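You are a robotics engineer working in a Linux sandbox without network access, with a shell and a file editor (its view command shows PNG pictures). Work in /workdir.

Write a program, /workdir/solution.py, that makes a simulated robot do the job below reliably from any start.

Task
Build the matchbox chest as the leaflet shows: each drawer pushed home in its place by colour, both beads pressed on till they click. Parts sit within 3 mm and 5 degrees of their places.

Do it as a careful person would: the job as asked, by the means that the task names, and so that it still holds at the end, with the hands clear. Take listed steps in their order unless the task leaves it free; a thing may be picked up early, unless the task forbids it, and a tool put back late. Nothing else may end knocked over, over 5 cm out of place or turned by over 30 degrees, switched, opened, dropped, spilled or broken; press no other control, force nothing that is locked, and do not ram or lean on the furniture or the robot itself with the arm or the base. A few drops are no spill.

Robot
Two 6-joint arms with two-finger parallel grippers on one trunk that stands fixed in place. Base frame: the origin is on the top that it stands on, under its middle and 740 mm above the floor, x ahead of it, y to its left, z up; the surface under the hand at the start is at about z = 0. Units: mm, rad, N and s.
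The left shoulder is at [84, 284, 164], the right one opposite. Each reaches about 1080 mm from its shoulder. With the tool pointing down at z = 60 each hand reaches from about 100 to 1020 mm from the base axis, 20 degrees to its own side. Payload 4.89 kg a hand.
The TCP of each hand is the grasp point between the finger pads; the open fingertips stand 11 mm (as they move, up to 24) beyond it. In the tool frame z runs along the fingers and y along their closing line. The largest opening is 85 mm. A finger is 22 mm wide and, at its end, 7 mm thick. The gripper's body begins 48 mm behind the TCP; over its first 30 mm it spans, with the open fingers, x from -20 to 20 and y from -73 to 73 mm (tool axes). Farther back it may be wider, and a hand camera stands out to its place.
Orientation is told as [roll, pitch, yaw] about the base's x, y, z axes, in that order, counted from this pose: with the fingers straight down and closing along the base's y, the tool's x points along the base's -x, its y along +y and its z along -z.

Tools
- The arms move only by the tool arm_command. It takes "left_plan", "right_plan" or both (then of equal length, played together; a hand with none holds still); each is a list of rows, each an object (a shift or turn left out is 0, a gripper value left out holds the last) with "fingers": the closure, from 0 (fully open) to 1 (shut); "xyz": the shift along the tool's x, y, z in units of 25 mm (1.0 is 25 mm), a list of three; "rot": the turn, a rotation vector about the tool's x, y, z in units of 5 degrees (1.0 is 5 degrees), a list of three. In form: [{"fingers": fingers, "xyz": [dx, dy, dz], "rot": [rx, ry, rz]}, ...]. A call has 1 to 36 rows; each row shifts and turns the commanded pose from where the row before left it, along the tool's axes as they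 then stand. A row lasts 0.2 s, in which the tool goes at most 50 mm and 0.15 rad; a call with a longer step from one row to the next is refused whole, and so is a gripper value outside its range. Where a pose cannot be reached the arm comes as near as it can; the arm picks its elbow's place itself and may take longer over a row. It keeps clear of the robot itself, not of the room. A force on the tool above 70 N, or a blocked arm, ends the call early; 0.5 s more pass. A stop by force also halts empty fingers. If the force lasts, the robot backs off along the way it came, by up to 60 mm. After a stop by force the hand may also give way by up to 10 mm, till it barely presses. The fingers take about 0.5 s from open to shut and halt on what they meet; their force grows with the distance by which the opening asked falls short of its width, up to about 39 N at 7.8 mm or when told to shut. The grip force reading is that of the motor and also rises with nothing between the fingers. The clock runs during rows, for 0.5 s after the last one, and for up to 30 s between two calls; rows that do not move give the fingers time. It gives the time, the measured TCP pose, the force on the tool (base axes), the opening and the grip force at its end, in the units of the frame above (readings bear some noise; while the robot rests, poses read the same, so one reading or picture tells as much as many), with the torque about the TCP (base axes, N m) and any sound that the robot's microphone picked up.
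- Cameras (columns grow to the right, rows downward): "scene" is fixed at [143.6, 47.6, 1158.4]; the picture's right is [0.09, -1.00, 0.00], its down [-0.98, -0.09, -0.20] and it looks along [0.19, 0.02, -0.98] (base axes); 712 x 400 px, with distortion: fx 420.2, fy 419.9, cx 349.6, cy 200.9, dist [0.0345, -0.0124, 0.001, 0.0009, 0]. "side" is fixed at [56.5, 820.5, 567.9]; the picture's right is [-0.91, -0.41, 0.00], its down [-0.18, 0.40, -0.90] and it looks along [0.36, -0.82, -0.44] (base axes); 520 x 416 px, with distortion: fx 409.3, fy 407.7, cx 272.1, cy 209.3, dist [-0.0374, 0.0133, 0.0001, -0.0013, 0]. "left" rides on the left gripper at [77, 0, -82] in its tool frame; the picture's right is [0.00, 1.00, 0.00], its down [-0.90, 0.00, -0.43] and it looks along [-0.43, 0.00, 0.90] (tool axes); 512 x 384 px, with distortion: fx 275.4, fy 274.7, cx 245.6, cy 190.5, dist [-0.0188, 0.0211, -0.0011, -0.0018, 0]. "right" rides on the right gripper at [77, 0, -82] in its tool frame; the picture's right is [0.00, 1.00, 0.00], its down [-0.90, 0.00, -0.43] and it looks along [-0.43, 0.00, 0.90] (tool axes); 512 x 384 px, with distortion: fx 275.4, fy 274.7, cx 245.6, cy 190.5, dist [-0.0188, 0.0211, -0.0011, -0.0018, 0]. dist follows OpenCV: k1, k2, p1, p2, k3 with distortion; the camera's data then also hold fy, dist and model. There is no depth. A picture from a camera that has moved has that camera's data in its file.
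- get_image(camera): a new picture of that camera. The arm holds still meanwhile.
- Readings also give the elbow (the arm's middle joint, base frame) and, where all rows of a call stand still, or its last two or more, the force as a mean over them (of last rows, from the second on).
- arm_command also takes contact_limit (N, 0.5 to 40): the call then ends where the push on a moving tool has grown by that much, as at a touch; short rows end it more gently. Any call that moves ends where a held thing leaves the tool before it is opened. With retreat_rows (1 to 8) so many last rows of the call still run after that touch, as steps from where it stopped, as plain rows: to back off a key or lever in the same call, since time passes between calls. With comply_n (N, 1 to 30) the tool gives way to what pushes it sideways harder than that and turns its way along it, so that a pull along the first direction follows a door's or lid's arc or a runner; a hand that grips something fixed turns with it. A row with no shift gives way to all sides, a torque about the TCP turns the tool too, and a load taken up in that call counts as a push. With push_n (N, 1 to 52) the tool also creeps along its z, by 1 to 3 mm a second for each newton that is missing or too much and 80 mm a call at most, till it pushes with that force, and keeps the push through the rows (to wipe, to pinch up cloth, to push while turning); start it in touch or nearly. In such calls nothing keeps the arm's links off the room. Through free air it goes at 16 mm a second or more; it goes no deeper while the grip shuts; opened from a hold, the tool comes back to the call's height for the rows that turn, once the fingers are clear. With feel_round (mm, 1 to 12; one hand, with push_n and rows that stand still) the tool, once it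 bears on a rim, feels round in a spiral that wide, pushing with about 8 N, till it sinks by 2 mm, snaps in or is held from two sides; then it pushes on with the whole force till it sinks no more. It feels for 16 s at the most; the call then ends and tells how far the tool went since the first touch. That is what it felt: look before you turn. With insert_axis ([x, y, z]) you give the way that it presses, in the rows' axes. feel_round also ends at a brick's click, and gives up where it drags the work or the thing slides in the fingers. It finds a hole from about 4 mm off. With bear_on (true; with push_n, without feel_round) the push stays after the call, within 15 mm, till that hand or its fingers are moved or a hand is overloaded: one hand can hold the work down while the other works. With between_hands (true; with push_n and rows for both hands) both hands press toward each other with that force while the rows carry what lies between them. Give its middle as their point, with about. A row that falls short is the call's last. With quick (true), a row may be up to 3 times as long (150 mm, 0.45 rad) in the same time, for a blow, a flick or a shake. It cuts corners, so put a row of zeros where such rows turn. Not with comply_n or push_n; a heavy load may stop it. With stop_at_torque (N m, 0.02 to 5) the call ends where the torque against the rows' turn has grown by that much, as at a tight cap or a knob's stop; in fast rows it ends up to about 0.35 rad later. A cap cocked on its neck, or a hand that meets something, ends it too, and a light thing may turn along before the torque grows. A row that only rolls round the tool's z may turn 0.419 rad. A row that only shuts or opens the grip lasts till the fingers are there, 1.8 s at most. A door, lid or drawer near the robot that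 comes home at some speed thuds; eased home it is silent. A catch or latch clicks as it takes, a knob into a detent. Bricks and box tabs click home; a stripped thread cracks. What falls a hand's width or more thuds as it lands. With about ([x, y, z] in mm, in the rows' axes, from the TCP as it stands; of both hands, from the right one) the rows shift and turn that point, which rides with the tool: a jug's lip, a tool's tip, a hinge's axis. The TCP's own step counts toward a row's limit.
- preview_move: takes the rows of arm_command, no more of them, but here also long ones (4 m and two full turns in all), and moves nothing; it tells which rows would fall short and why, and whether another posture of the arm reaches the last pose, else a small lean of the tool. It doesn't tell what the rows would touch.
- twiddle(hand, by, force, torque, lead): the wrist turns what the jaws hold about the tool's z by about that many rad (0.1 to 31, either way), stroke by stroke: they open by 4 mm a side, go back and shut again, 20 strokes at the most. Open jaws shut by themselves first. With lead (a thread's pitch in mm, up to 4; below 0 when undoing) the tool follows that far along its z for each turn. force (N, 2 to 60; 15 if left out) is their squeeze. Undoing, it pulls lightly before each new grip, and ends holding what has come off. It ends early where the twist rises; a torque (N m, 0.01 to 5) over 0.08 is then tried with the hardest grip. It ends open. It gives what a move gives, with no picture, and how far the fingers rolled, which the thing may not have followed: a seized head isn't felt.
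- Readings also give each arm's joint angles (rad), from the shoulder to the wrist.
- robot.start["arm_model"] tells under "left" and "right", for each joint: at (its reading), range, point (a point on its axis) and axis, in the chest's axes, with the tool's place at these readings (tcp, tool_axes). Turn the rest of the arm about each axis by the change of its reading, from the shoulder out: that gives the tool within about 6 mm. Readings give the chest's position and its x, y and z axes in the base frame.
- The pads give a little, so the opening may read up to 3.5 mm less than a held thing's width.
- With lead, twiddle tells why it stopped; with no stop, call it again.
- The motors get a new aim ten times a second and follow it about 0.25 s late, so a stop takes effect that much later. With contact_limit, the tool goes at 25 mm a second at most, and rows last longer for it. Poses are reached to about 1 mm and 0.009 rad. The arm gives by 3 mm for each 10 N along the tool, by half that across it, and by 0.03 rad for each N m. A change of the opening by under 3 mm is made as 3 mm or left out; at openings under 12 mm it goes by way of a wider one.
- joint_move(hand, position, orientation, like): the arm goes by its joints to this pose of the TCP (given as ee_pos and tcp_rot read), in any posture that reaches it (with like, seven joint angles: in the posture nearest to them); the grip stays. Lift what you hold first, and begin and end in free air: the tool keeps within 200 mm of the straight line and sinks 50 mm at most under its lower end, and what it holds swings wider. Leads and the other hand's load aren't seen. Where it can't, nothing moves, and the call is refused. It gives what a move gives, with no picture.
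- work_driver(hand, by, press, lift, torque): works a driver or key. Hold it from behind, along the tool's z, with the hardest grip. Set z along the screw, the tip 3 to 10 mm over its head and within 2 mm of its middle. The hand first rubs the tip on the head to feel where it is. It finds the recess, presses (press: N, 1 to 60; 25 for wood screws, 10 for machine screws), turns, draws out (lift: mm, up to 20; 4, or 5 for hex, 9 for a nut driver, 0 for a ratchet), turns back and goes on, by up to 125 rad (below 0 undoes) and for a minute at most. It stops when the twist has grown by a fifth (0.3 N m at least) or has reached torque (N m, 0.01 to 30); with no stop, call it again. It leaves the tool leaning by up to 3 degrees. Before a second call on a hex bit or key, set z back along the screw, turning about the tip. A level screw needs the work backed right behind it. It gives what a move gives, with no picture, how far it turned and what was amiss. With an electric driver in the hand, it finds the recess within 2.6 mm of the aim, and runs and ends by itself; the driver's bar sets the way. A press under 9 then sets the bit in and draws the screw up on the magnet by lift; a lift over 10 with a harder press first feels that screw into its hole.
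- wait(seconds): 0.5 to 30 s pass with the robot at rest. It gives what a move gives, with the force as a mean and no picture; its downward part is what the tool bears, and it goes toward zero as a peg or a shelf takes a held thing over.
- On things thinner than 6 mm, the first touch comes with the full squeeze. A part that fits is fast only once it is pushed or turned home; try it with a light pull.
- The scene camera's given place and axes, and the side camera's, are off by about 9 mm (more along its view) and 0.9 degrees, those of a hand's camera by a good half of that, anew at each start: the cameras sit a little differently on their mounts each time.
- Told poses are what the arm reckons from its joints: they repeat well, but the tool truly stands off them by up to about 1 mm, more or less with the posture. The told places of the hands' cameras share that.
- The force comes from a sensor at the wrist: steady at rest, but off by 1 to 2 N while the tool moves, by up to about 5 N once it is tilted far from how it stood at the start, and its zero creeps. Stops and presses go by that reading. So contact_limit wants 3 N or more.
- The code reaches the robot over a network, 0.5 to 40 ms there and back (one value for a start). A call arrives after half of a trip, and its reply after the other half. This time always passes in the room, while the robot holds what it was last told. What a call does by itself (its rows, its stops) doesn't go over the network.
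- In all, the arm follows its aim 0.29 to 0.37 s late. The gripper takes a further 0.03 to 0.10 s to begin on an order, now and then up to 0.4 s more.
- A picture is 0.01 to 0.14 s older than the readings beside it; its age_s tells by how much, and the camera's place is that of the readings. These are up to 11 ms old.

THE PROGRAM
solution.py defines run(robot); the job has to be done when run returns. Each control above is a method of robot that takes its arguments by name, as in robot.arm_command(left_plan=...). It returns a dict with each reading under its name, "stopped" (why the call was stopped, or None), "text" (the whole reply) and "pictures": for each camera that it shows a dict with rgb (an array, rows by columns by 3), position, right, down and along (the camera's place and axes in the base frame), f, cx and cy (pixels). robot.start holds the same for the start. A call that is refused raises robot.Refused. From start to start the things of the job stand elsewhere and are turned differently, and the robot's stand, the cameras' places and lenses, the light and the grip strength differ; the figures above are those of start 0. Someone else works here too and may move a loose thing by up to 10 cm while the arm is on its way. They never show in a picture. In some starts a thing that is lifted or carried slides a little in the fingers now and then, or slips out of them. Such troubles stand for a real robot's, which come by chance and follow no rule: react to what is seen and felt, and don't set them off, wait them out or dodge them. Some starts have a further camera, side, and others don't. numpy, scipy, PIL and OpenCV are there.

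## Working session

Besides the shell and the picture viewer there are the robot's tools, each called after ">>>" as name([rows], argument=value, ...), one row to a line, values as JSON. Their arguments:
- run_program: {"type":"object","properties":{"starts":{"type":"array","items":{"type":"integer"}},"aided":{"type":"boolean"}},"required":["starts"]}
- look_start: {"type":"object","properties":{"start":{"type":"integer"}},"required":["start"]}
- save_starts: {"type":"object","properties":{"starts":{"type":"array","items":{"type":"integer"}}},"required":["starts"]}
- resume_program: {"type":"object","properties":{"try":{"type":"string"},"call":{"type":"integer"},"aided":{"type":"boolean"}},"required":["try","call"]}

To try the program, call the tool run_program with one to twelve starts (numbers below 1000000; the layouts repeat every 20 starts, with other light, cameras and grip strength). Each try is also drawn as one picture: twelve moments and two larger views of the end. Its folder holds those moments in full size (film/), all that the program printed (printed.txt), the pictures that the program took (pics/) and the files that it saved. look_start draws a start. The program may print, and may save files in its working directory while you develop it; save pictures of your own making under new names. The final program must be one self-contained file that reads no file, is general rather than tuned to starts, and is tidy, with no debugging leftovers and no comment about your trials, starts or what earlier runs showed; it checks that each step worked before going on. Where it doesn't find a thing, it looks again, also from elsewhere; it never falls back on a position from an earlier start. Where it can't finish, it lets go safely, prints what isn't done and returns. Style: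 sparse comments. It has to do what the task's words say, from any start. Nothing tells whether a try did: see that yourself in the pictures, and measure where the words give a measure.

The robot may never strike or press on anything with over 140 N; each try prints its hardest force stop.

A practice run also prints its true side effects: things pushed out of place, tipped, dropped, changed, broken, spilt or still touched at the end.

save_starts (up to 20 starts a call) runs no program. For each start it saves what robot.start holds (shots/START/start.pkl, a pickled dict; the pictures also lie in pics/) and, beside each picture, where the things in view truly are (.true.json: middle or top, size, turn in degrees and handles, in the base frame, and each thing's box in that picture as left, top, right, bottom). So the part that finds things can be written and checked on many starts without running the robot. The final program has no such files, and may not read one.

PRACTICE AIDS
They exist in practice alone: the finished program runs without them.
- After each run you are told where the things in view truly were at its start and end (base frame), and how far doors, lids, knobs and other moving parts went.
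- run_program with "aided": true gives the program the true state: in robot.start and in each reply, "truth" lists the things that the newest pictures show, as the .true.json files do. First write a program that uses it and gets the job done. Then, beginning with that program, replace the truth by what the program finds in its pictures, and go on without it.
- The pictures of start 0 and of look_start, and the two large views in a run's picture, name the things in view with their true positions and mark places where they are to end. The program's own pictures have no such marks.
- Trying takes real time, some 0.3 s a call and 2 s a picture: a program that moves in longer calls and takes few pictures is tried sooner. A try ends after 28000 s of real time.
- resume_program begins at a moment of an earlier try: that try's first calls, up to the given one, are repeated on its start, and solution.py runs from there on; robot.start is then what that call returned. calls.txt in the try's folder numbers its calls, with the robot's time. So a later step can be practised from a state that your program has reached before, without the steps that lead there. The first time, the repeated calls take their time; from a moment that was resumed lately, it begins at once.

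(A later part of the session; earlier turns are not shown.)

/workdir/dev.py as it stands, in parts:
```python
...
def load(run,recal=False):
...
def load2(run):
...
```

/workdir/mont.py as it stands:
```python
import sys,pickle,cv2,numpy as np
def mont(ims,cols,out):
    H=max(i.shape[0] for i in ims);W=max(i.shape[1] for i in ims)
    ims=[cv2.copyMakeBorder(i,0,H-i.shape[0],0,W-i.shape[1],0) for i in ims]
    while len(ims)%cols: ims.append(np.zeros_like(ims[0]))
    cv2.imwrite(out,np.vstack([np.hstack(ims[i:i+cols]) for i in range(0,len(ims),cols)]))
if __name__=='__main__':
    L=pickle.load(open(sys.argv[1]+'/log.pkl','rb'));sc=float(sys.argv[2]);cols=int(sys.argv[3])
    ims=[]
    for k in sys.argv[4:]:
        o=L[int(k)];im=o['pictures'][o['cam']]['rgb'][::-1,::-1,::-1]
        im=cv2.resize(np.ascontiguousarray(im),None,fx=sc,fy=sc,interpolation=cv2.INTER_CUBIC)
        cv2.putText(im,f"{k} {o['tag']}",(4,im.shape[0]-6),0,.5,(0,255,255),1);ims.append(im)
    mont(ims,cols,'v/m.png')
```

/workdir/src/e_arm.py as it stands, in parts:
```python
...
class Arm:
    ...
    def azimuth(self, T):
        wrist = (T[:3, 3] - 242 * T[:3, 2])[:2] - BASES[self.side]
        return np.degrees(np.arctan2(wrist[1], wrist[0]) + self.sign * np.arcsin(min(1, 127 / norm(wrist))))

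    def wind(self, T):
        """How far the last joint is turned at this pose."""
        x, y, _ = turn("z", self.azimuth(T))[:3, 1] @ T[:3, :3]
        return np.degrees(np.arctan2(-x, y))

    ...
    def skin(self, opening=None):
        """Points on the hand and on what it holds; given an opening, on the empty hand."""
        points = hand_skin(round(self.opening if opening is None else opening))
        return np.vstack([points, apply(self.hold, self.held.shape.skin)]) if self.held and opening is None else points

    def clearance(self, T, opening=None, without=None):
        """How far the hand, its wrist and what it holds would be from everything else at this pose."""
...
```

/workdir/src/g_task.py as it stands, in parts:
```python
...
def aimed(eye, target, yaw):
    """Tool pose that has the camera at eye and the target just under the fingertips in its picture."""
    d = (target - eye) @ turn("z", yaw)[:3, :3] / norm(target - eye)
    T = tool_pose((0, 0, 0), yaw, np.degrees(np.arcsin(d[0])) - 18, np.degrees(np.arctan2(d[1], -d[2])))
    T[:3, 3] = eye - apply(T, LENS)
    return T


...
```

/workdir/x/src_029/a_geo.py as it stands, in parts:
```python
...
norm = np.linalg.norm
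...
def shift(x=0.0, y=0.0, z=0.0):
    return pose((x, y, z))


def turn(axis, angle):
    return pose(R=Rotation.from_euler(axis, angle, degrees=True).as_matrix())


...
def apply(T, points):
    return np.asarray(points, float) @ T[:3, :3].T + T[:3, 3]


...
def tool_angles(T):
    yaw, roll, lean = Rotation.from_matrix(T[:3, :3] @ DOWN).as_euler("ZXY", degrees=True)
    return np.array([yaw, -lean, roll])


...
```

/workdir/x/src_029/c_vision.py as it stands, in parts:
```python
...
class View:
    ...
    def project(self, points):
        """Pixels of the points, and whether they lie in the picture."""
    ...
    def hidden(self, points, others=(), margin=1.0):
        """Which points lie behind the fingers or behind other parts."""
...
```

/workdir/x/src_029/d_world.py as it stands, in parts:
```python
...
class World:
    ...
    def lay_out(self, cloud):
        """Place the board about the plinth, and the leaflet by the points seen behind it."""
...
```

```bash
cd /workdir && tail -32 runs/032_start70/dbg.txt | cut -c1-200; echo; grep -n "bead\|=====\|reach" runs/032_start72/dbg.txt | cut -c1-170 | head -90
```

```text
[131 175s p37] settle 0 [-0.2 -0.1  0.1] 0.22
[132 181s p37] insert storey (0, 0) left 1.53 short 0 [0.14 0.43 1.53] [-0.1 -0.4  3.2]
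[144 192s p40] chest [ 389.16 -119.34   13.02] 0.08 0.53
[144 192s p40] support [ 0.03 -0.12 -0.  ] 0.07 0.36
[144 192s p40] verify storey 0.0 [0.15 0.04 0.06] 0.6 0.72
[144 192s p40] ===== 1 storey 2
[150 203s p42] best storey [(0.86), (0.51)]
[150 203s p42] examined storey [376.   74.9  25.9] y-90 t1 0.86 2
[152 203s p42] plan left cost 0.0 72 [-90.  -0.  -1.] [-90.  -0.   0.]
[152 203s p42] chest [ 389.16 -119.33   13.05] 0.08 0.53
[152 203s p42] support [ 0.03 -0.12 -0.  ] 0.07 0.36
[155 207s p43] hover storey [0.07 0.35 0.88] [0.95 0.23] 0.93
[158 212s p43] down [-0.34 -0.3  -0.27] [ 0.3 -0.5  1.1]
[160 214s p43] grab storey 58 58.0
[164 219s p44] in hand nominal storey 0.77
[166 222s p44] settle 0 [-0.3  0.   0.3] 0.27
[167 227s p44] insert storey (0, 0) left 0.0 short 0 [0.22 0.07 0.  ] [ 0.6 -0.2  1.6]
[179 237s p47] chest [ 389.49 -119.86   12.99] -0.07 0.43
[179 237s p47] support [-0.01 -0.02  0.  ] -0.09 0.26
[179 237s p47] verify storey 0.0 [0.11 0.   0.  ] 0.5 0.58
[179 237s p47] ===== 2 storey 3
[184 247s p48] STOPPED stopped in row 24 (left hand): the arm was blocked; the commanded pose is now the measured one
[184 247s p48] TROUBLE the left arm was stopped in row 24 (left hand): the arm was blocked; the commanded pose is now the measured one
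[189 260s p49] STOPPED stopped in row 25 (left hand): the arm was blocked (hand on something outside); the commanded pose is now the measured one
[189 260s p49] TROUBLE the left arm was stopped in row 25 (left hand): the arm was blocked (hand on something outside); the commanded pose is now the measured one
[194 271s p50] STOPPED stopped in row 24 (left hand): the arm was blocked; the commanded pose is now the measured one
[194 271s p50] TROUBLE the left arm was stopped in row 24 (left hand): the arm was blocked; the commanded pose is now the measured one
[199 282s p51] STOPPED stopped in row 24 (left hand): the arm was blocked; the commanded pose is now the measured one
[199 282s p51] TROUBLE the left arm was stopped in row 24 (left hand): the arm was blocked; the commanded pose is now the measured one
[204 293s p52] STOPPED stopped in row 24 (left hand): the arm was blocked; the commanded pose is now the measured one
[204 293s p52] TROUBLE the left arm was stopped in row 24 (left hand): the arm was blocked; the commanded pose is now the measured one
[206 298s p52] cpu 23

27:[98 116s p30] best bead [(0.72)]
28:[98 116s p30] found bead [141.7 -45.2   7.7] y162 t139
30:[98 116s p30] best bead [(0.89)]
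31:[98 116s p30] found bead [ 130.4 -167.9    7. ] y-90 t0
34:[98 116s p30] ===== 0 storey 1
65:[189 248s p50] ===== 1 storey 2
80:[224 294s p57] ===== 2 storey 3
95:[259 337s p64] ===== 3 top
114:[302 391s p71] ===== 4 left bead
115:[305 397s p71] reach right [ 138. -168.   74.    0.   20.    0.] (row 3: the arm would meet the robot's body; short by 3.0 mm and 0.0 r
116:[306 397s p71] reach right [ 138. -168.   74.    0.   20.    0.] (row 3: the arm would meet the robot's body; short by 10.0 mm and 0.01
117:[310 402s p72] reach right [ 122. -168.   74.  180.   20.    0.] (row 2: the arm would meet the robot's body; short by 1.0 mm and 0.14 
118:[314 410s p73] reach right [ 130. -176.   74.  -90.   20.    0.] (row 5: the arm would meet the robot's body; short by 1.0 mm and 0.384
119:[319 420s p74] reach right [ 130. -160.   74.   90.   20.    0.] (row 8: the arm would meet the robot's body; short by 0.0 mm and 0.105
120:[320 420s p74] reach right [ 130. -160.   74.   90.   20.    0.] (row 16: the arm would meet the robot's body; short by 28.0 mm and 0.0
121:[321 420s p74] reach right [ 130. -160.   74.   90.   20.    0.] (row 22: the arm would meet the robot's body; short by 29.0 mm and 0.0
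122:[322 420s p74] reach right [ 130. -160.   74.   90.   20.    0.] (row 24: the arm would meet the robot's body; short by 28.0 mm and 0.0
123:[323 420s p74] reach right [ 130. -160.   74.   90.   20.    0.] (row 21: the arm would meet the robot's body; short by 29.0 mm and 0.0
124:[324 420s p74] reach right [ 130. -160.   74.   90.   20.    0.] (row 23: the arm would meet the robot's body; short by 28.0 mm and 0.0
125:[325 420s p74] reach right [ 130. -160.   74. -270.   20.    0.] (row 4: joint 6 at its end (1 is at the shoulder); short by 3.0 mm and
126:[326 420s p74] reach right [ 130. -160.   74. -270.   20.    0.] (row 6: joint 6 at its end (1 is at the shoulder); short by 3.0 mm and
127:[327 420s p74] reach right [ 130. -160.   74. -270.   20.    0.] (row 10: joint 6 at its end (1 is at the shoulder); short by 13.0 mm a
128:[328 420s p74] reach right [ 130. -160.   74. -270.   20.    0.] (row 11: joint 6 at its end (1 is at the shoulder); short by 13.0 mm a
129:[329 420s p74] reach right [ 130. -160.   74. -270.   20.    0.] (row 10: joint 6 at its end (1 is at the shoulder); short by 7.0 mm an
130:[330 420s p74] reach right [ 130. -160.   74. -270.   20.    0.] (row 11: joint 6 at its end (1 is at the shoulder); short by 7.0 mm an
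131:[331 420s p74] reach right [ 159. -167.   69.   60.   14.   21.] (row 6: the arm would meet the robot's body; short by 2.0 mm and 0.14 
132:[332 420s p74] reach right [ 159. -167.   69.   60.   14.   21.] (row 14: the arm would meet the robot's body; short by 13.0 mm and 0.0
133:[333 420s p74] reach right [ 159. -167.   69.   60.   14.   21.] (row 20: the arm would meet the robot's body; short by 18.0 mm and 0.0
134:[334 420s p74] reach right [ 159. -167.   69.   60.   14.   21.] (row 22: the arm would meet the robot's body; short by 13.0 mm and 0.0
135:[335 420s p74] reach right [ 159. -167.   69.   60.   14.   21.] (row 19: the arm would meet the robot's body; short by 27.0 mm and 0.0
136:[336 420s p74] reach right [ 159. -167.   69.   60.   14.   21.] (row 21: the arm would meet the robot's body; short by 13.0 mm and 0.0
137:[337 420s p74] reach right [ 159. -167.   69. -300.   14.   21.] (row 4: joint 6 at its end (1 is at the shoulder); short by 2.0 mm and
138:[338 420s p74] reach right [ 159. -167.   69. -300.   14.   21.] (row 6: joint 6 at its end (1 is at the shoulder); short by 2.0 mm and
139:[339 420s p74] reach right [ 159. -167.   69. -300.   14.   21.] (row 11: joint 6 at its end (1 is at the shoulder); short by 2.0 mm an
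140:[340 420s p74] reach right [ 159. -167.   69. -300.   14.   21.] (row 12: joint 6 at its end (1 is at the shoulder); short by 2.0 mm an
141:[341 420s p74] reach right [ 159. -167.   69. -300.   14.   21.] (row 10: joint 6 at its end (1 is at the shoulder); short by 9.0 mm an
142:[342 420s p74] reach right [ 159. -167.   69. -300.   14.   21.] (row 11: joint 6 at its end (1 is at the shoulder); short by 9.0 mm an
143:[343 420s p74] reach right [ 102. -167.   69.  120.   14.  -21.] (row 10: the arm would meet the robot's body; short by 1.0 mm and 0.14
144:[344 420s p74] reach right [ 102. -167.   69.  120.   14.  -21.] (row 17: the arm would meet the robot's body; short by 25.0 mm and 0.0
145:[345 420s p74] reach right [ 102. -167.   69.  120.   14.  -21.] (row 24: the arm would meet the robot's body; short by 27.0 mm and 0.0
146:[346 420s p74] reach right [ 102. -167.   69.  120.   14.  -21.] (row 26: the arm would meet the robot's body; short by 22.0 mm and 0.0
147:[347 420s p74] reach right [ 102. -167.   69.  120.   14.  -21.] (row 23: the arm would meet the robot's body; short by 41.0 mm and 0.0
148:[348 420s p74] reach right [ 102. -167.   69.  120.   14.  -21.] (row 25: the arm would meet the robot's body; short by 28.0 mm and 0.0
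149:[349 420s p74] reach right [ 102. -167.   69. -240.   14.  -21.] (row 5: joint 6 at its end (1 is at the shoulder); short by 4.0 mm and
150:[350 420s p74] reach right [ 102. -167.   69. -240.   14.  -21.] (row 7: joint 6 at its end (1 is at the shoulder); short by 4.0 mm and
151:[351 420s p74] reach right [ 102. -167.   69. -240.   14.  -21.] (row 13: joint 6 at its end (1 is at the shoulder); short by 24.0 mm a
152:[352 420s p74] reach right [ 102. -167.   69. -240.   14.  -21.] (row 14: joint 6 at its end (1 is at the shoulder); short by 24.0 mm a
153:[353 420s p74] reach right [ 102. -167.   69. -240.   14.  -21.] (row 10: joint 6 at its end (1 is at the shoulder); short by 4.0 mm an
154:[354 420s p74] reach right [ 102. -167.   69. -240.   14.  -21.] (row 11: joint 6 at its end (1 is at the shoulder); short by 4.0 mm an
155:[355 420s p74] reach right [ 122. -163.   74.  120.   20.   -4.] (row 8: the arm would meet the robot's body; short by 0.0 mm and 0.105
156:[356 420s p74] reach right [ 122. -163.   74.  120.   20.   -4.] (row 17: the arm would meet the robot's body; short by 27.0 mm and 0.0
157:[357 420s p74] reach right [ 122. -163.   74.  120.   20.   -4.] (row 24: the arm would meet the robot's body; short by 12.0 mm and 0.0
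158:[358 420s p74] reach right [ 122. -163.   74.  120.   20.   -4.] (row 26: the arm would meet the robot's body; short by 30.0 mm and 0.0
159:[359 420s p74] reach right [ 122. -163.   74.  120.   20.   -4.] (row 24: the arm would meet the robot's body; short by 35.0 mm and 0.0
160:[360 420s p74] reach right [ 122. -163.   74.  120.   20.   -4.] (row 26: the arm would meet the robot's body; short by 42.0 mm and 0.0
161:[361 420s p74] reach right [ 122. -163.   74. -240.   20.   -4.] (row 4: joint 6 at its end (1 is at the shoulder); short by 4.0 mm and
162:[362 420s p74] reach right [ 122. -163.   74. -240.   20.   -4.] (row 6: joint 6 at its end (1 is at the shoulder); short by 4.0 mm and
163:[363 420s p74] reach right [ 122. -163.   74. -240.   20.   -4.] (row 10: joint 6 at its end (1 is at the shoulder); short by 13.0 mm a
164:[364 420s p74] reach right [ 122. -163.   74. -240.   20.   -4.] (row 11: joint 6 at its end (1 is at the shoulder); short by 13.0 mm a
165:[365 420s p74] reach right [ 122. -163.   74. -240.   20.   -4.] (row 10: joint 6 at its end (1 is at the shoulder); short by 5.0 mm an
166:[366 420s p74] reach right [ 122. -163.   74. -240.   20.   -4.] (row 11: joint 6 at its end (1 is at the shoulder); short by 5.0 mm an
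167:[367 420s p74] reach right [ 151. -155.   70.   90.   16.   18.] (row 7: the arm would meet the robot's body; short by 2.0 mm and 0.244
169:[370 430s p75] best bead [(0.82)]
170:[370 430s p75] examined bead [ 130.  -168.     7.8] y-90 t0 0.82 4
174:[384 443s p79] hover bead [ 0.09 -0.05 -0.12] [0.16 0.  ] 0.75
176:[389 450s p79] grab bead 16 15.9
177:[394 458s p79] rim bead -0.25 [-0.1 -0.1  0.5]
179:[398 464s p79] insert bead (0, 0) left 1.15 short 2 [0.16 0.38 1.15] [0.5 0.1 0.8]
185:[416 482s p82] verify bead 0 [0.73 0.18 0.58] 0.6 0.79
186:[416 482s p82] ===== 5 right bead
188:[428 509s p85] best bead [(0.56)]
189:[428 509s p85] examined bead [141.3 -45.    8.9] y150 t139 0.56 3
190:[432 515s p85] staging bead left [-120.   11.    0.] [-0. 11.  0.] [259.  40.  27.] -0.8
191:[436 531s p86] hover bead [-0.15 -0.3   0.23] [0.41 0.  ] 0.61
193:[440 537s p86] grab bead 16 14.9
195:[459 567s p90] best bead [(0.62)]
196:[459 567s p90] examined bead [264.3  39.5  21.2] y-72 t139 0.62 4
197:[463 574s p90] staging bead left [ 18. -19.  -0.] [-0. 30.  0.] [297.  70.  20.] 0.0
198:[466 590s p91] hover bead [-0.1   0.08 -0.09] [0.16 0.  ] 0.67
200:[471 597s p91] grab bead 16 15.7
202:[490 625s p95] best bead [(0.71)]
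203:[490 625s p95] examined bead [305.7  70.3  20.2] y-90 t90 0.71 4
207:[502 644s p98] hover bead [-0.01 -0.02 -0.34] [0.34 0.  ] 0.73
209:[507 652s p98] grab bead 16 15.7
210:[513 665s p98] rim bead 0.81 [-1.  -4.1 -0.6]
212:[517 670s p98] insert bead (0, 0) left 10.0 short 5 [-0.46 -0.21 10.  ] [-1.2 -3.8 -1. ]
214:[521 676s p98] insert bead (1, 0) left 8.05 short 5 [-0.01 -0.23  8.05] [-1.7 -3.8 -1.2]
216:[525 681s p98] insert bead (-1, 0) left 3.78 short 5 [-0.75 -0.05  3.78] [-0.8 -3.3 -0.3]
222:[543 704s p101] verify bead 0 [1.18 0.54 0.1 ] 0.4 0.88
223:[543 704s p101] ===== 6 crest
```

```bash
cd /workdir && ls runs/032_start70/film runs/031_start72/pics | head -30; ls runs/031_start72/pics | wc -l; python3 - <<'E'
import cv2,numpy as np,glob
fs=[glob.glob('/workdir/runs/031_start70/film/10_*')[0],glob.glob('/workdir/runs/032_start70/film/10_*')[0],'/workdir/shots/10/pics/000_scene.png','/workdir/shots/5/pics/000_scene.png']
ims=[cv2.resize(cv2.imread(f),(890,500)) for f in fs];print(fs)
cv2.imwrite('/workdir/v/sh.png',np.vstack([np.hstack(ims[:2]),np.hstack(ims[2:])]))
E
```

```text
runs/031_start72/pics:
000_left.json
000_left.png
000_right.json
000_right.png
000_scene.json
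000_scene.png
000_side.json
000_side.png
008_right.json
008_right.png
012_right.json
012_right.png
015_right.json
015_right.png
019_right.json
019_right.png
022_right.json
022_right.png
026_right.json
026_right.png
029_right.json
029_right.png
033_right.json
033_right.png
036_right.json
036_right.png
040_right.json
040_right.png
043_right.json
326
['/workdir/runs/031_start70/film/10_286s.png', '/workdir/runs/032_start70/film/10_260s.png', '/workdir/shots/10/pics/000_scene.png', '/workdir/shots/5/pics/000_scene.png']
```

View /workdir/v/sh.png

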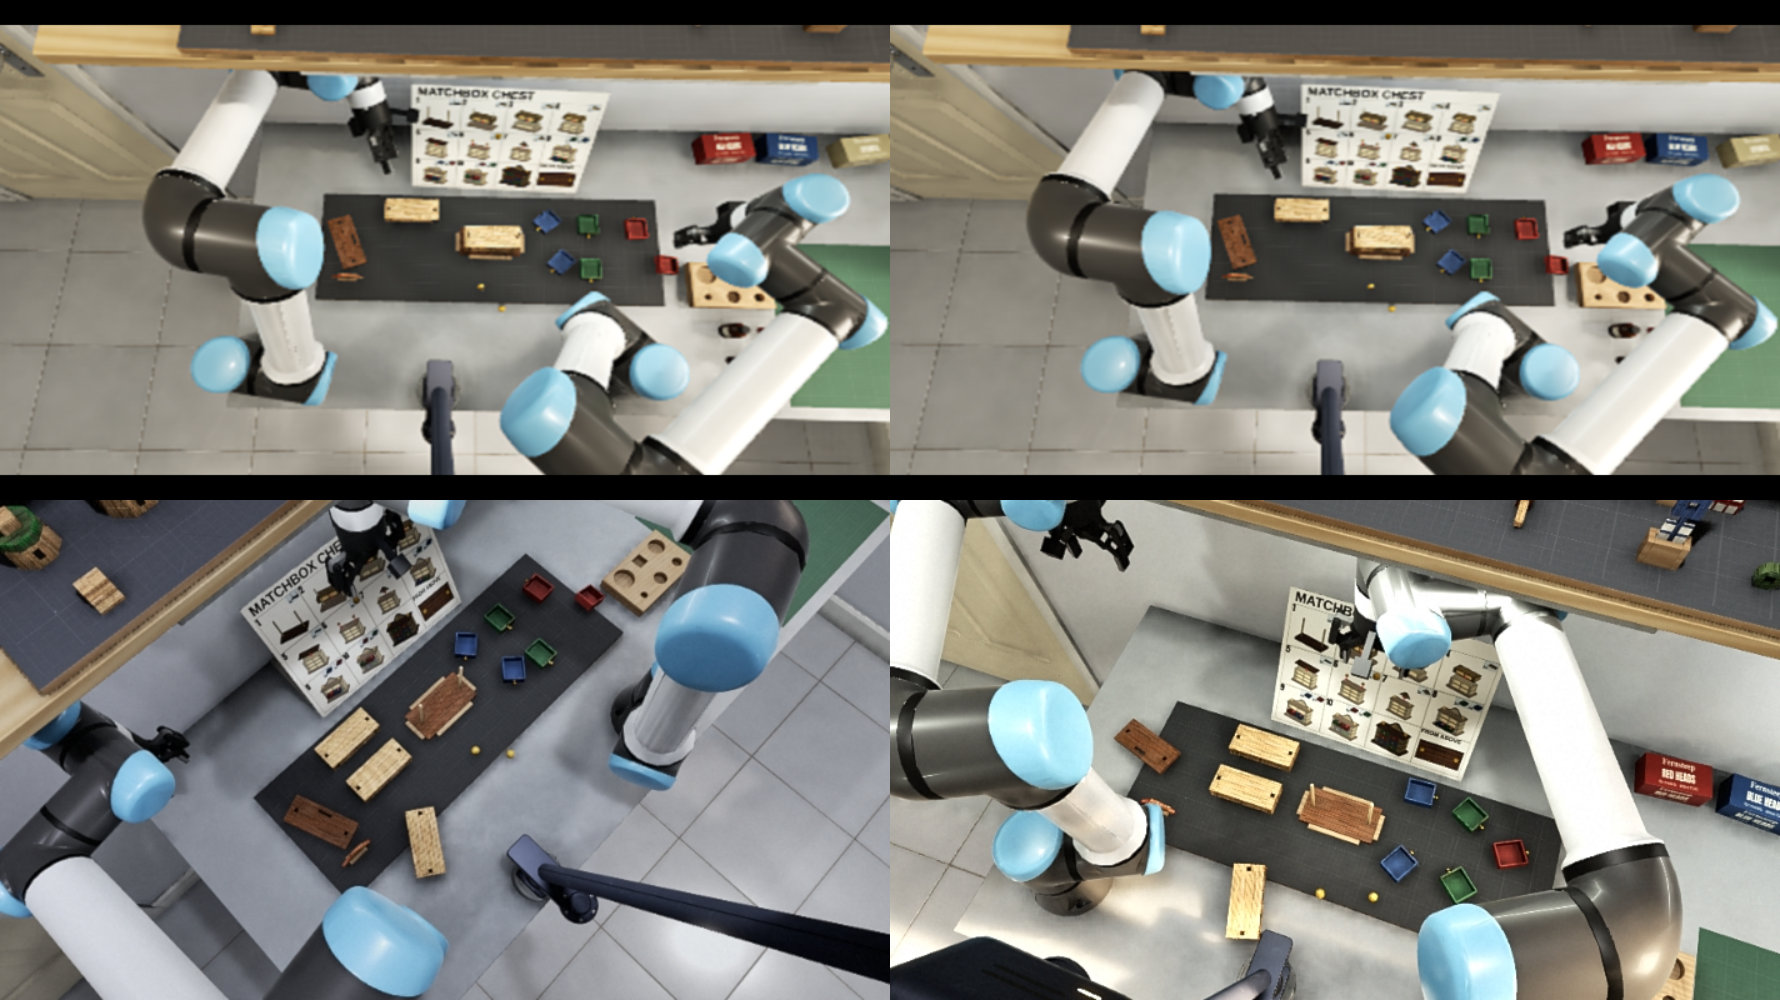

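```bash
cd /workdir && cat > t48.py <<'E'
from dev import *
ims=[]
for run in ('032_start70','032_start72','030_start59','029_start55'):
    V,c=load2(run)
    P=V[-1].o['parts'][0][0]
    best=[]
    for v in V:
        pts=apply(P,[(355,y,-12) for y in list(range(-700,-260,40))+list(range(260,500,40))])
        px,ins=v.project(pts)
        best.append(((ins&~v.hidden(pts)).sum(),id(v),v))
    best.sort(key=lambda b:-b[0])
    for n,_,v in best[:2]:
        im=cv2.resize(v.rgb[...,::-1],None,fx=1.5,fy=1.5)
        for d,col in((330,(0,0,255)),(350,(0,255,0)),(370,(255,0,0)),(390,(0,255,255))):
            px,ins=v.project(apply(P,[(d,y,-12) for y in range(-900,700,25)]))
            for q in px[ins]:cv2.circle(im,tuple((q*1.5+.25).round().astype(int)),1,col,-1)
        ims.append(np.ascontiguousarray(im[::-1,::-1]))
cv2.imwrite('v/wall.png',np.vstack([np.hstack(ims[i:i+2]) for i in (0,2,4)]))
V,c=load2('032_start70')
W=World();W.plinth.T=V[-1].o['parts'][0][0];W.lay_out(pickle.load(open('runs/032_start70/checks.pkl','rb'))[2]['cloud'])
class R:start={f'{s}_{k}':v for s in('left','right') for k,v in(('tcp_rot',[0,0,0]),('ee_pos',[0,0,0]),('opening',85),('ft_force',[0,0,0]))}
arm=Arm(R,'left',W)
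target=np.array([474,75,25.5])
for aside in(0,25,-25):
    eye=target+220*turn('yz',(-50,aside))[:3,0]
    for yaw in range(0,360,30):
        T=aimed(eye,target,yaw)
        if abs(arm.wind(T))<150 and arm.clearance(T,85)>15:
            ea=turn('z',arm.azimuth(T))[:3,1];back=np.cross(ea,T[:3,2]);j=T[:3,3]-242*T[:3,2]+100*back/max(norm(back),.1)
            h=apply(T,arm.skin(85))
            print(aside,yaw,T[:3,3].round(),tool_angles(T).round(),'hand max',h.max(0).round(),'joint',j.round())
E
OMP_NUM_THREADS=1 python3 t48.py
```

```text
0 90 [550. 123. 116.] [ 90. -18.  40.] hand max [776. 268. 372.] joint [619. 209. 353.]
25 60 [554. 148.  93.] [ 60. -50.  26.] hand max [784. 351. 312.] joint [636. 276. 306.]
25 90 [535. 153. 106.] [ 90. -34.  37.] hand max [733. 366. 345.] joint [577. 288. 326.]
25 120 [520. 149. 118.] [120. -15.  40.] hand max [693. 355. 377.] joint [531. 280. 345.]
25 150 [509. 138. 131.] [150.   4.  35.] hand max [662. 324. 408.] joint [497. 257. 364.]
25 210 [512.  87. 147.] [-150.   22.   -4.] hand max [670. 179. 445.] joint [508. 146. 402.]
-25 180 [504.  34. 142.] [180.  18. -20.] hand max [647.  96. 436.] joint [500.   3. 402.]
-25 210 [509.  12. 131.] [-150.    4.  -35.] hand max [662.  59. 408.] joint [522. -51. 384.]
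```

View /workdir/v/wall.png

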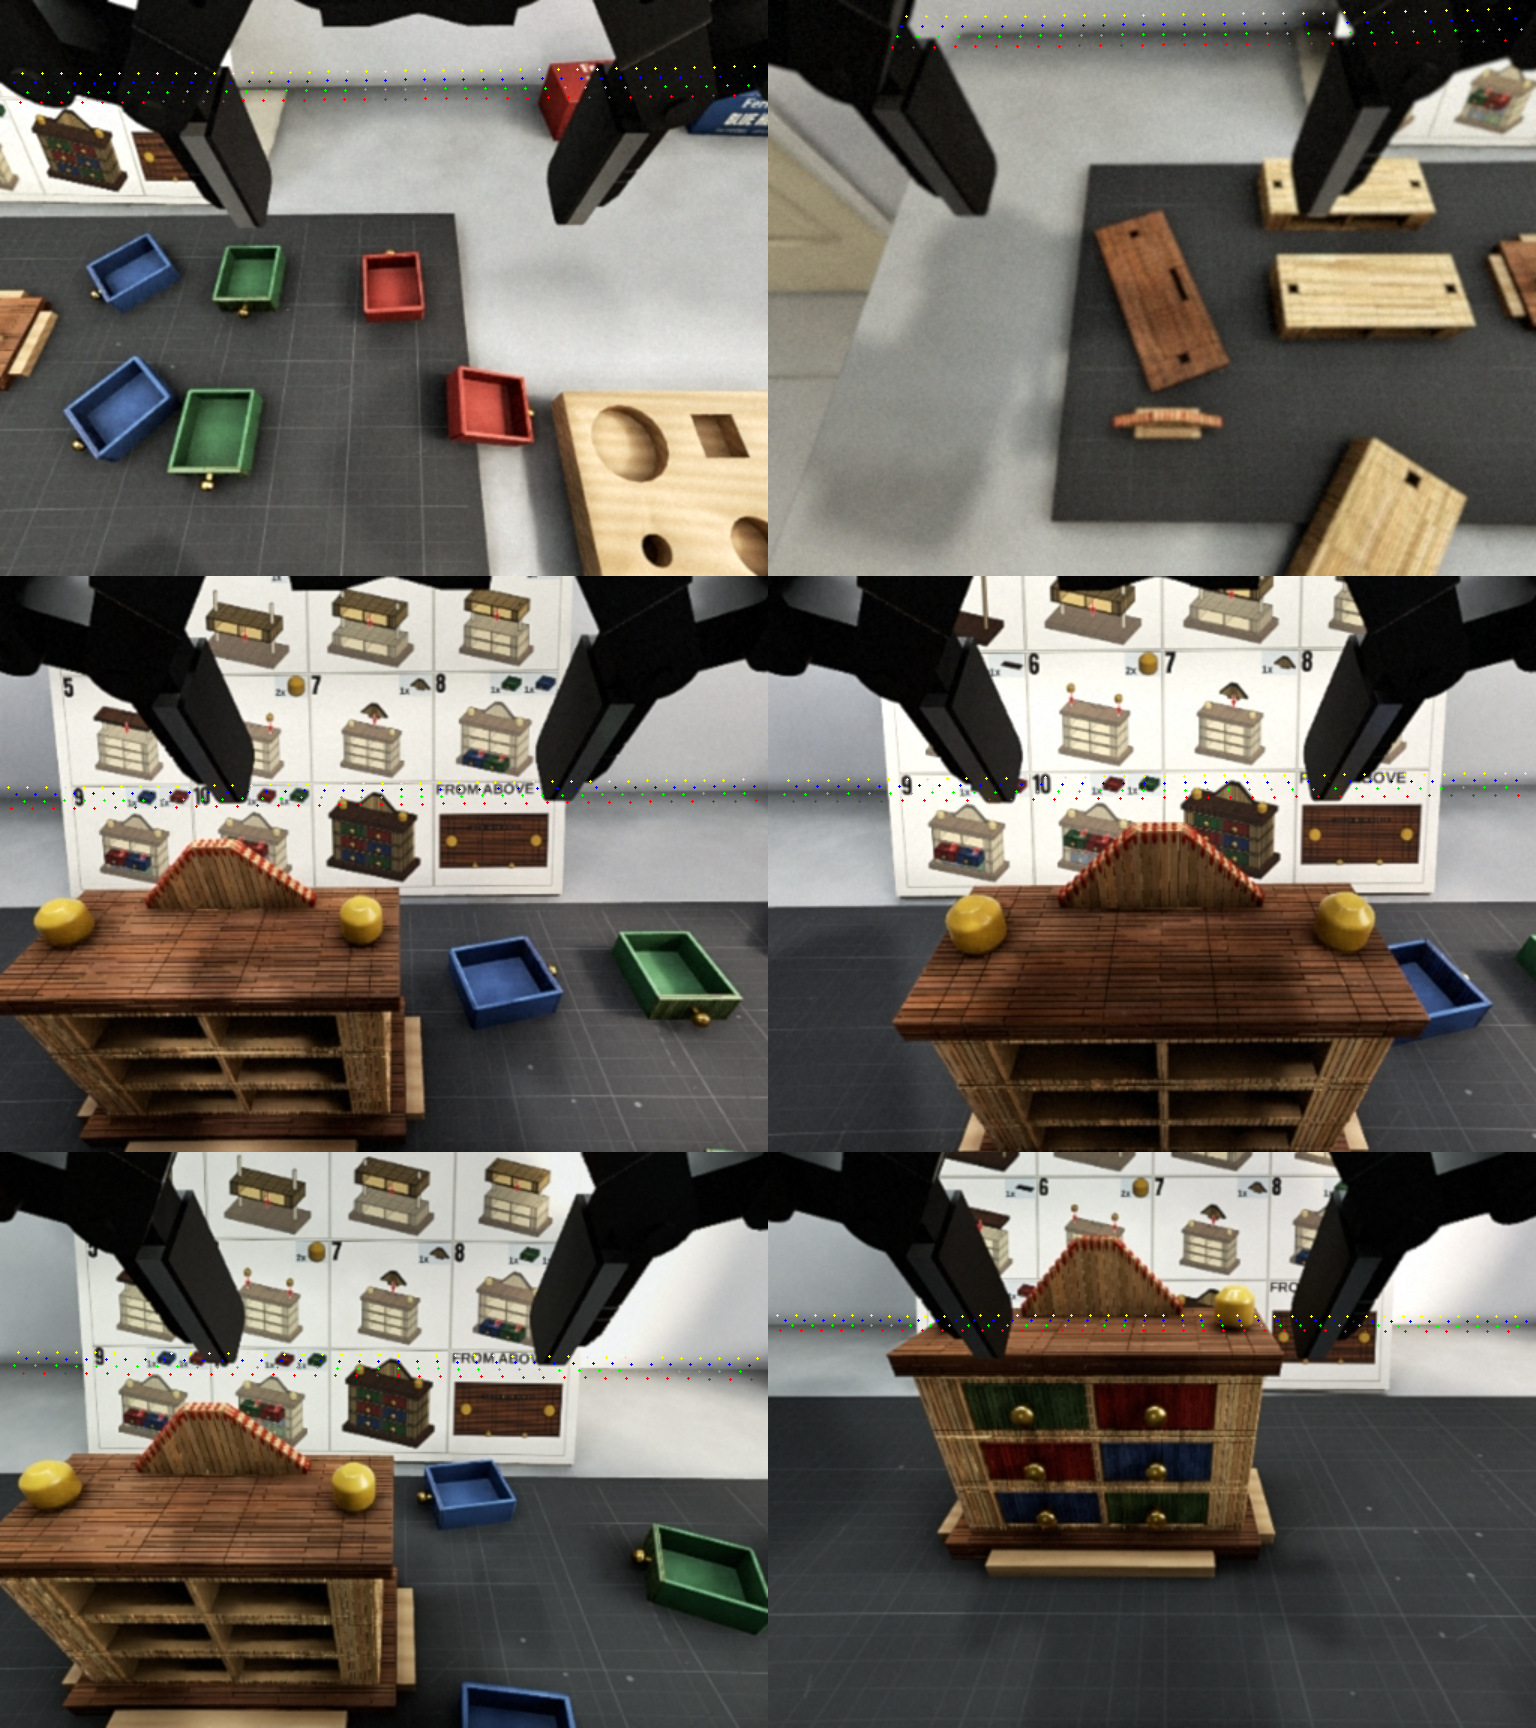

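```bash
cd /workdir && cat runs/031_start72/pics/008_right.json; cat > t49.py <<'E'
from dev import *
import json
V,cams=load2('032_start72')
ims=[]
for f in sorted(glob.glob('runs/031_start72/pics/*.json')):
    side=f.split('_')[-1][:-5]
    if side not in cams:continue
    d=json.load(open(f));d=d.get('camera',d) if isinstance(d.get('camera'),dict) else d
    d['rgb']=cv2.imread(f[:-4]+'png')[...,::-1]
    v=View(d,cams[side],shift(z=9000),85)
    px,ins=v.project(np.array([[110,-26,9.],[142,-45,9],[77,-8,9]]))
    if ins[:2].all() and norm(v.eye[:3,3]-[110,-26,9])<400:
        im=np.ascontiguousarray(v.rgb[...,::-1]).copy()
        for q,c in zip(px[1:],((0,255,0),(0,0,255))):cv2.circle(im,tuple(q.round().astype(int)),22,c,1)
        im=cv2.resize(im,(320,240),interpolation=cv2.INTER_AREA);cv2.putText(im,f.split('/')[-1][:-5],(3,16),0,.55,(0,0,255),2);ims.append(im)
print(len(ims));ims=ims[:30]
while len(ims)%6:ims.append(ims[0]*0)
cv2.imwrite('v/b72.png',np.vstack([np.hstack(ims[i:i+6]) for i in range(0,len(ims),6)]))
E
OMP_NUM_THREADS=1 python3 t49.py
```

```text
{"position": [293.6, -381.3, 422.2], "right": [-0.0058, 1.0, -0.0031], "down": [0.9953, 0.006, 0.0962], "along": [0.0962, -0.0025, -0.9953], "f": 275.4, "cx": 245.6, "cy": 190.5, "fy": 274.7, "dist": [-0.0188, 0.0211, -0.0011, -0.0018, 0], "model": "radial", "age_s": 0.037}38
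```

View /workdir/v/b72.png

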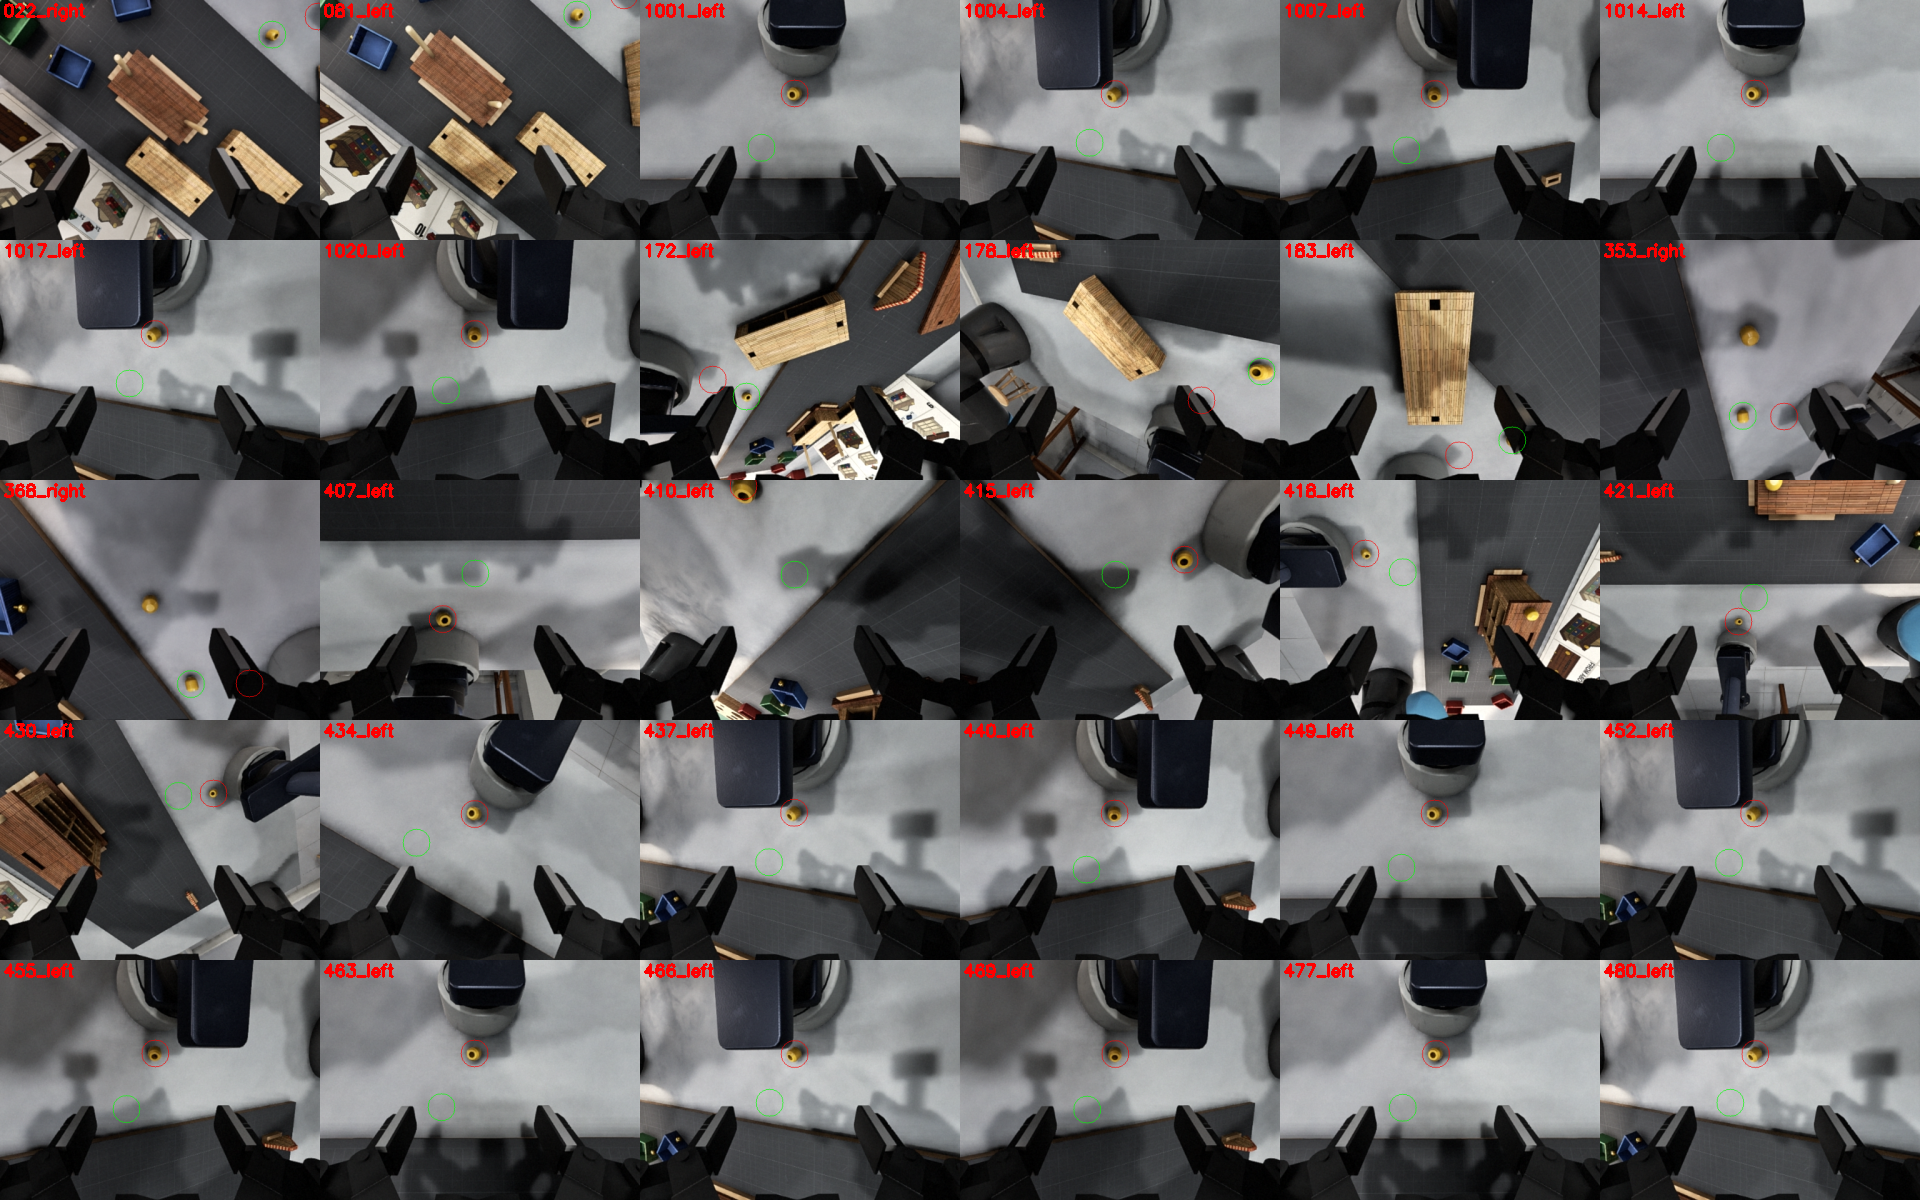

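```bash
cd /workdir && cat > t50.py <<'E'
from dev import *
import json
V,cams=load2('032_start72')
def view(n,run='031_start72'):
    f=f'runs/{run}/pics/{n}.json';d=json.load(open(f));d['rgb']=cv2.imread(f[:-4]+'png')[...,::-1]
    return View(d,cams[n.split('_')[1]],shift(z=9000),85)
def wire(im,v,solid,col,k):
    for a,b,*_ in solid.edges:
        px,ins=v.project(np.linspace(a,b,12))
        for i in range(11):
            if ins[i] and ins[i+1]:cv2.line(im,tuple(((px[i]+.5)*k).round().astype(int)),tuple(((px[i+1]+.5)*k).round().astype(int)),col,1,cv2.LINE_AA)
if __name__=='__main__':
    S=eval(sys.argv[1]);ims=[];k=1.25
    for n in('418_left','421_left','430_left','434_left','437_left','449_left','415_left','407_left','172_left'):
        v=view(n);im=cv2.resize(np.clip((v.rgb[...,::-1]/255.)**.6*255,0,255).astype(np.uint8),None,fx=k,fy=k,interpolation=cv2.INTER_CUBIC)
        for s,c in zip(S,((0,0,255),(0,255,0),(255,255,0),(255,0,255))):wire(im,v,s,c,k)
        ims.append(im);print(n,v.eye[:3,3].round())
    cv2.imwrite('v/trunk.png',np.vstack([np.hstack(ims[i:i+3]) for i in (0,3,6)]))
E
OMP_NUM_THREADS=1 python3 t50.py "[lathe([(50,0),(50,30)],n=12),box((-20,80),28,(92,112))]"
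```

```text
418_left [199.  86. 317.]
421_left [330. -44. 317.]
430_left [ 202. -176.  317.]
434_left [164.  -8. 199.]
437_left [ 79.  77. 200.]
449_left [164.  -9. 199.]
415_left [ 143. -140.  129.]
407_left [235. -43. 129.]
172_left [ 43. 214. 194.]
```

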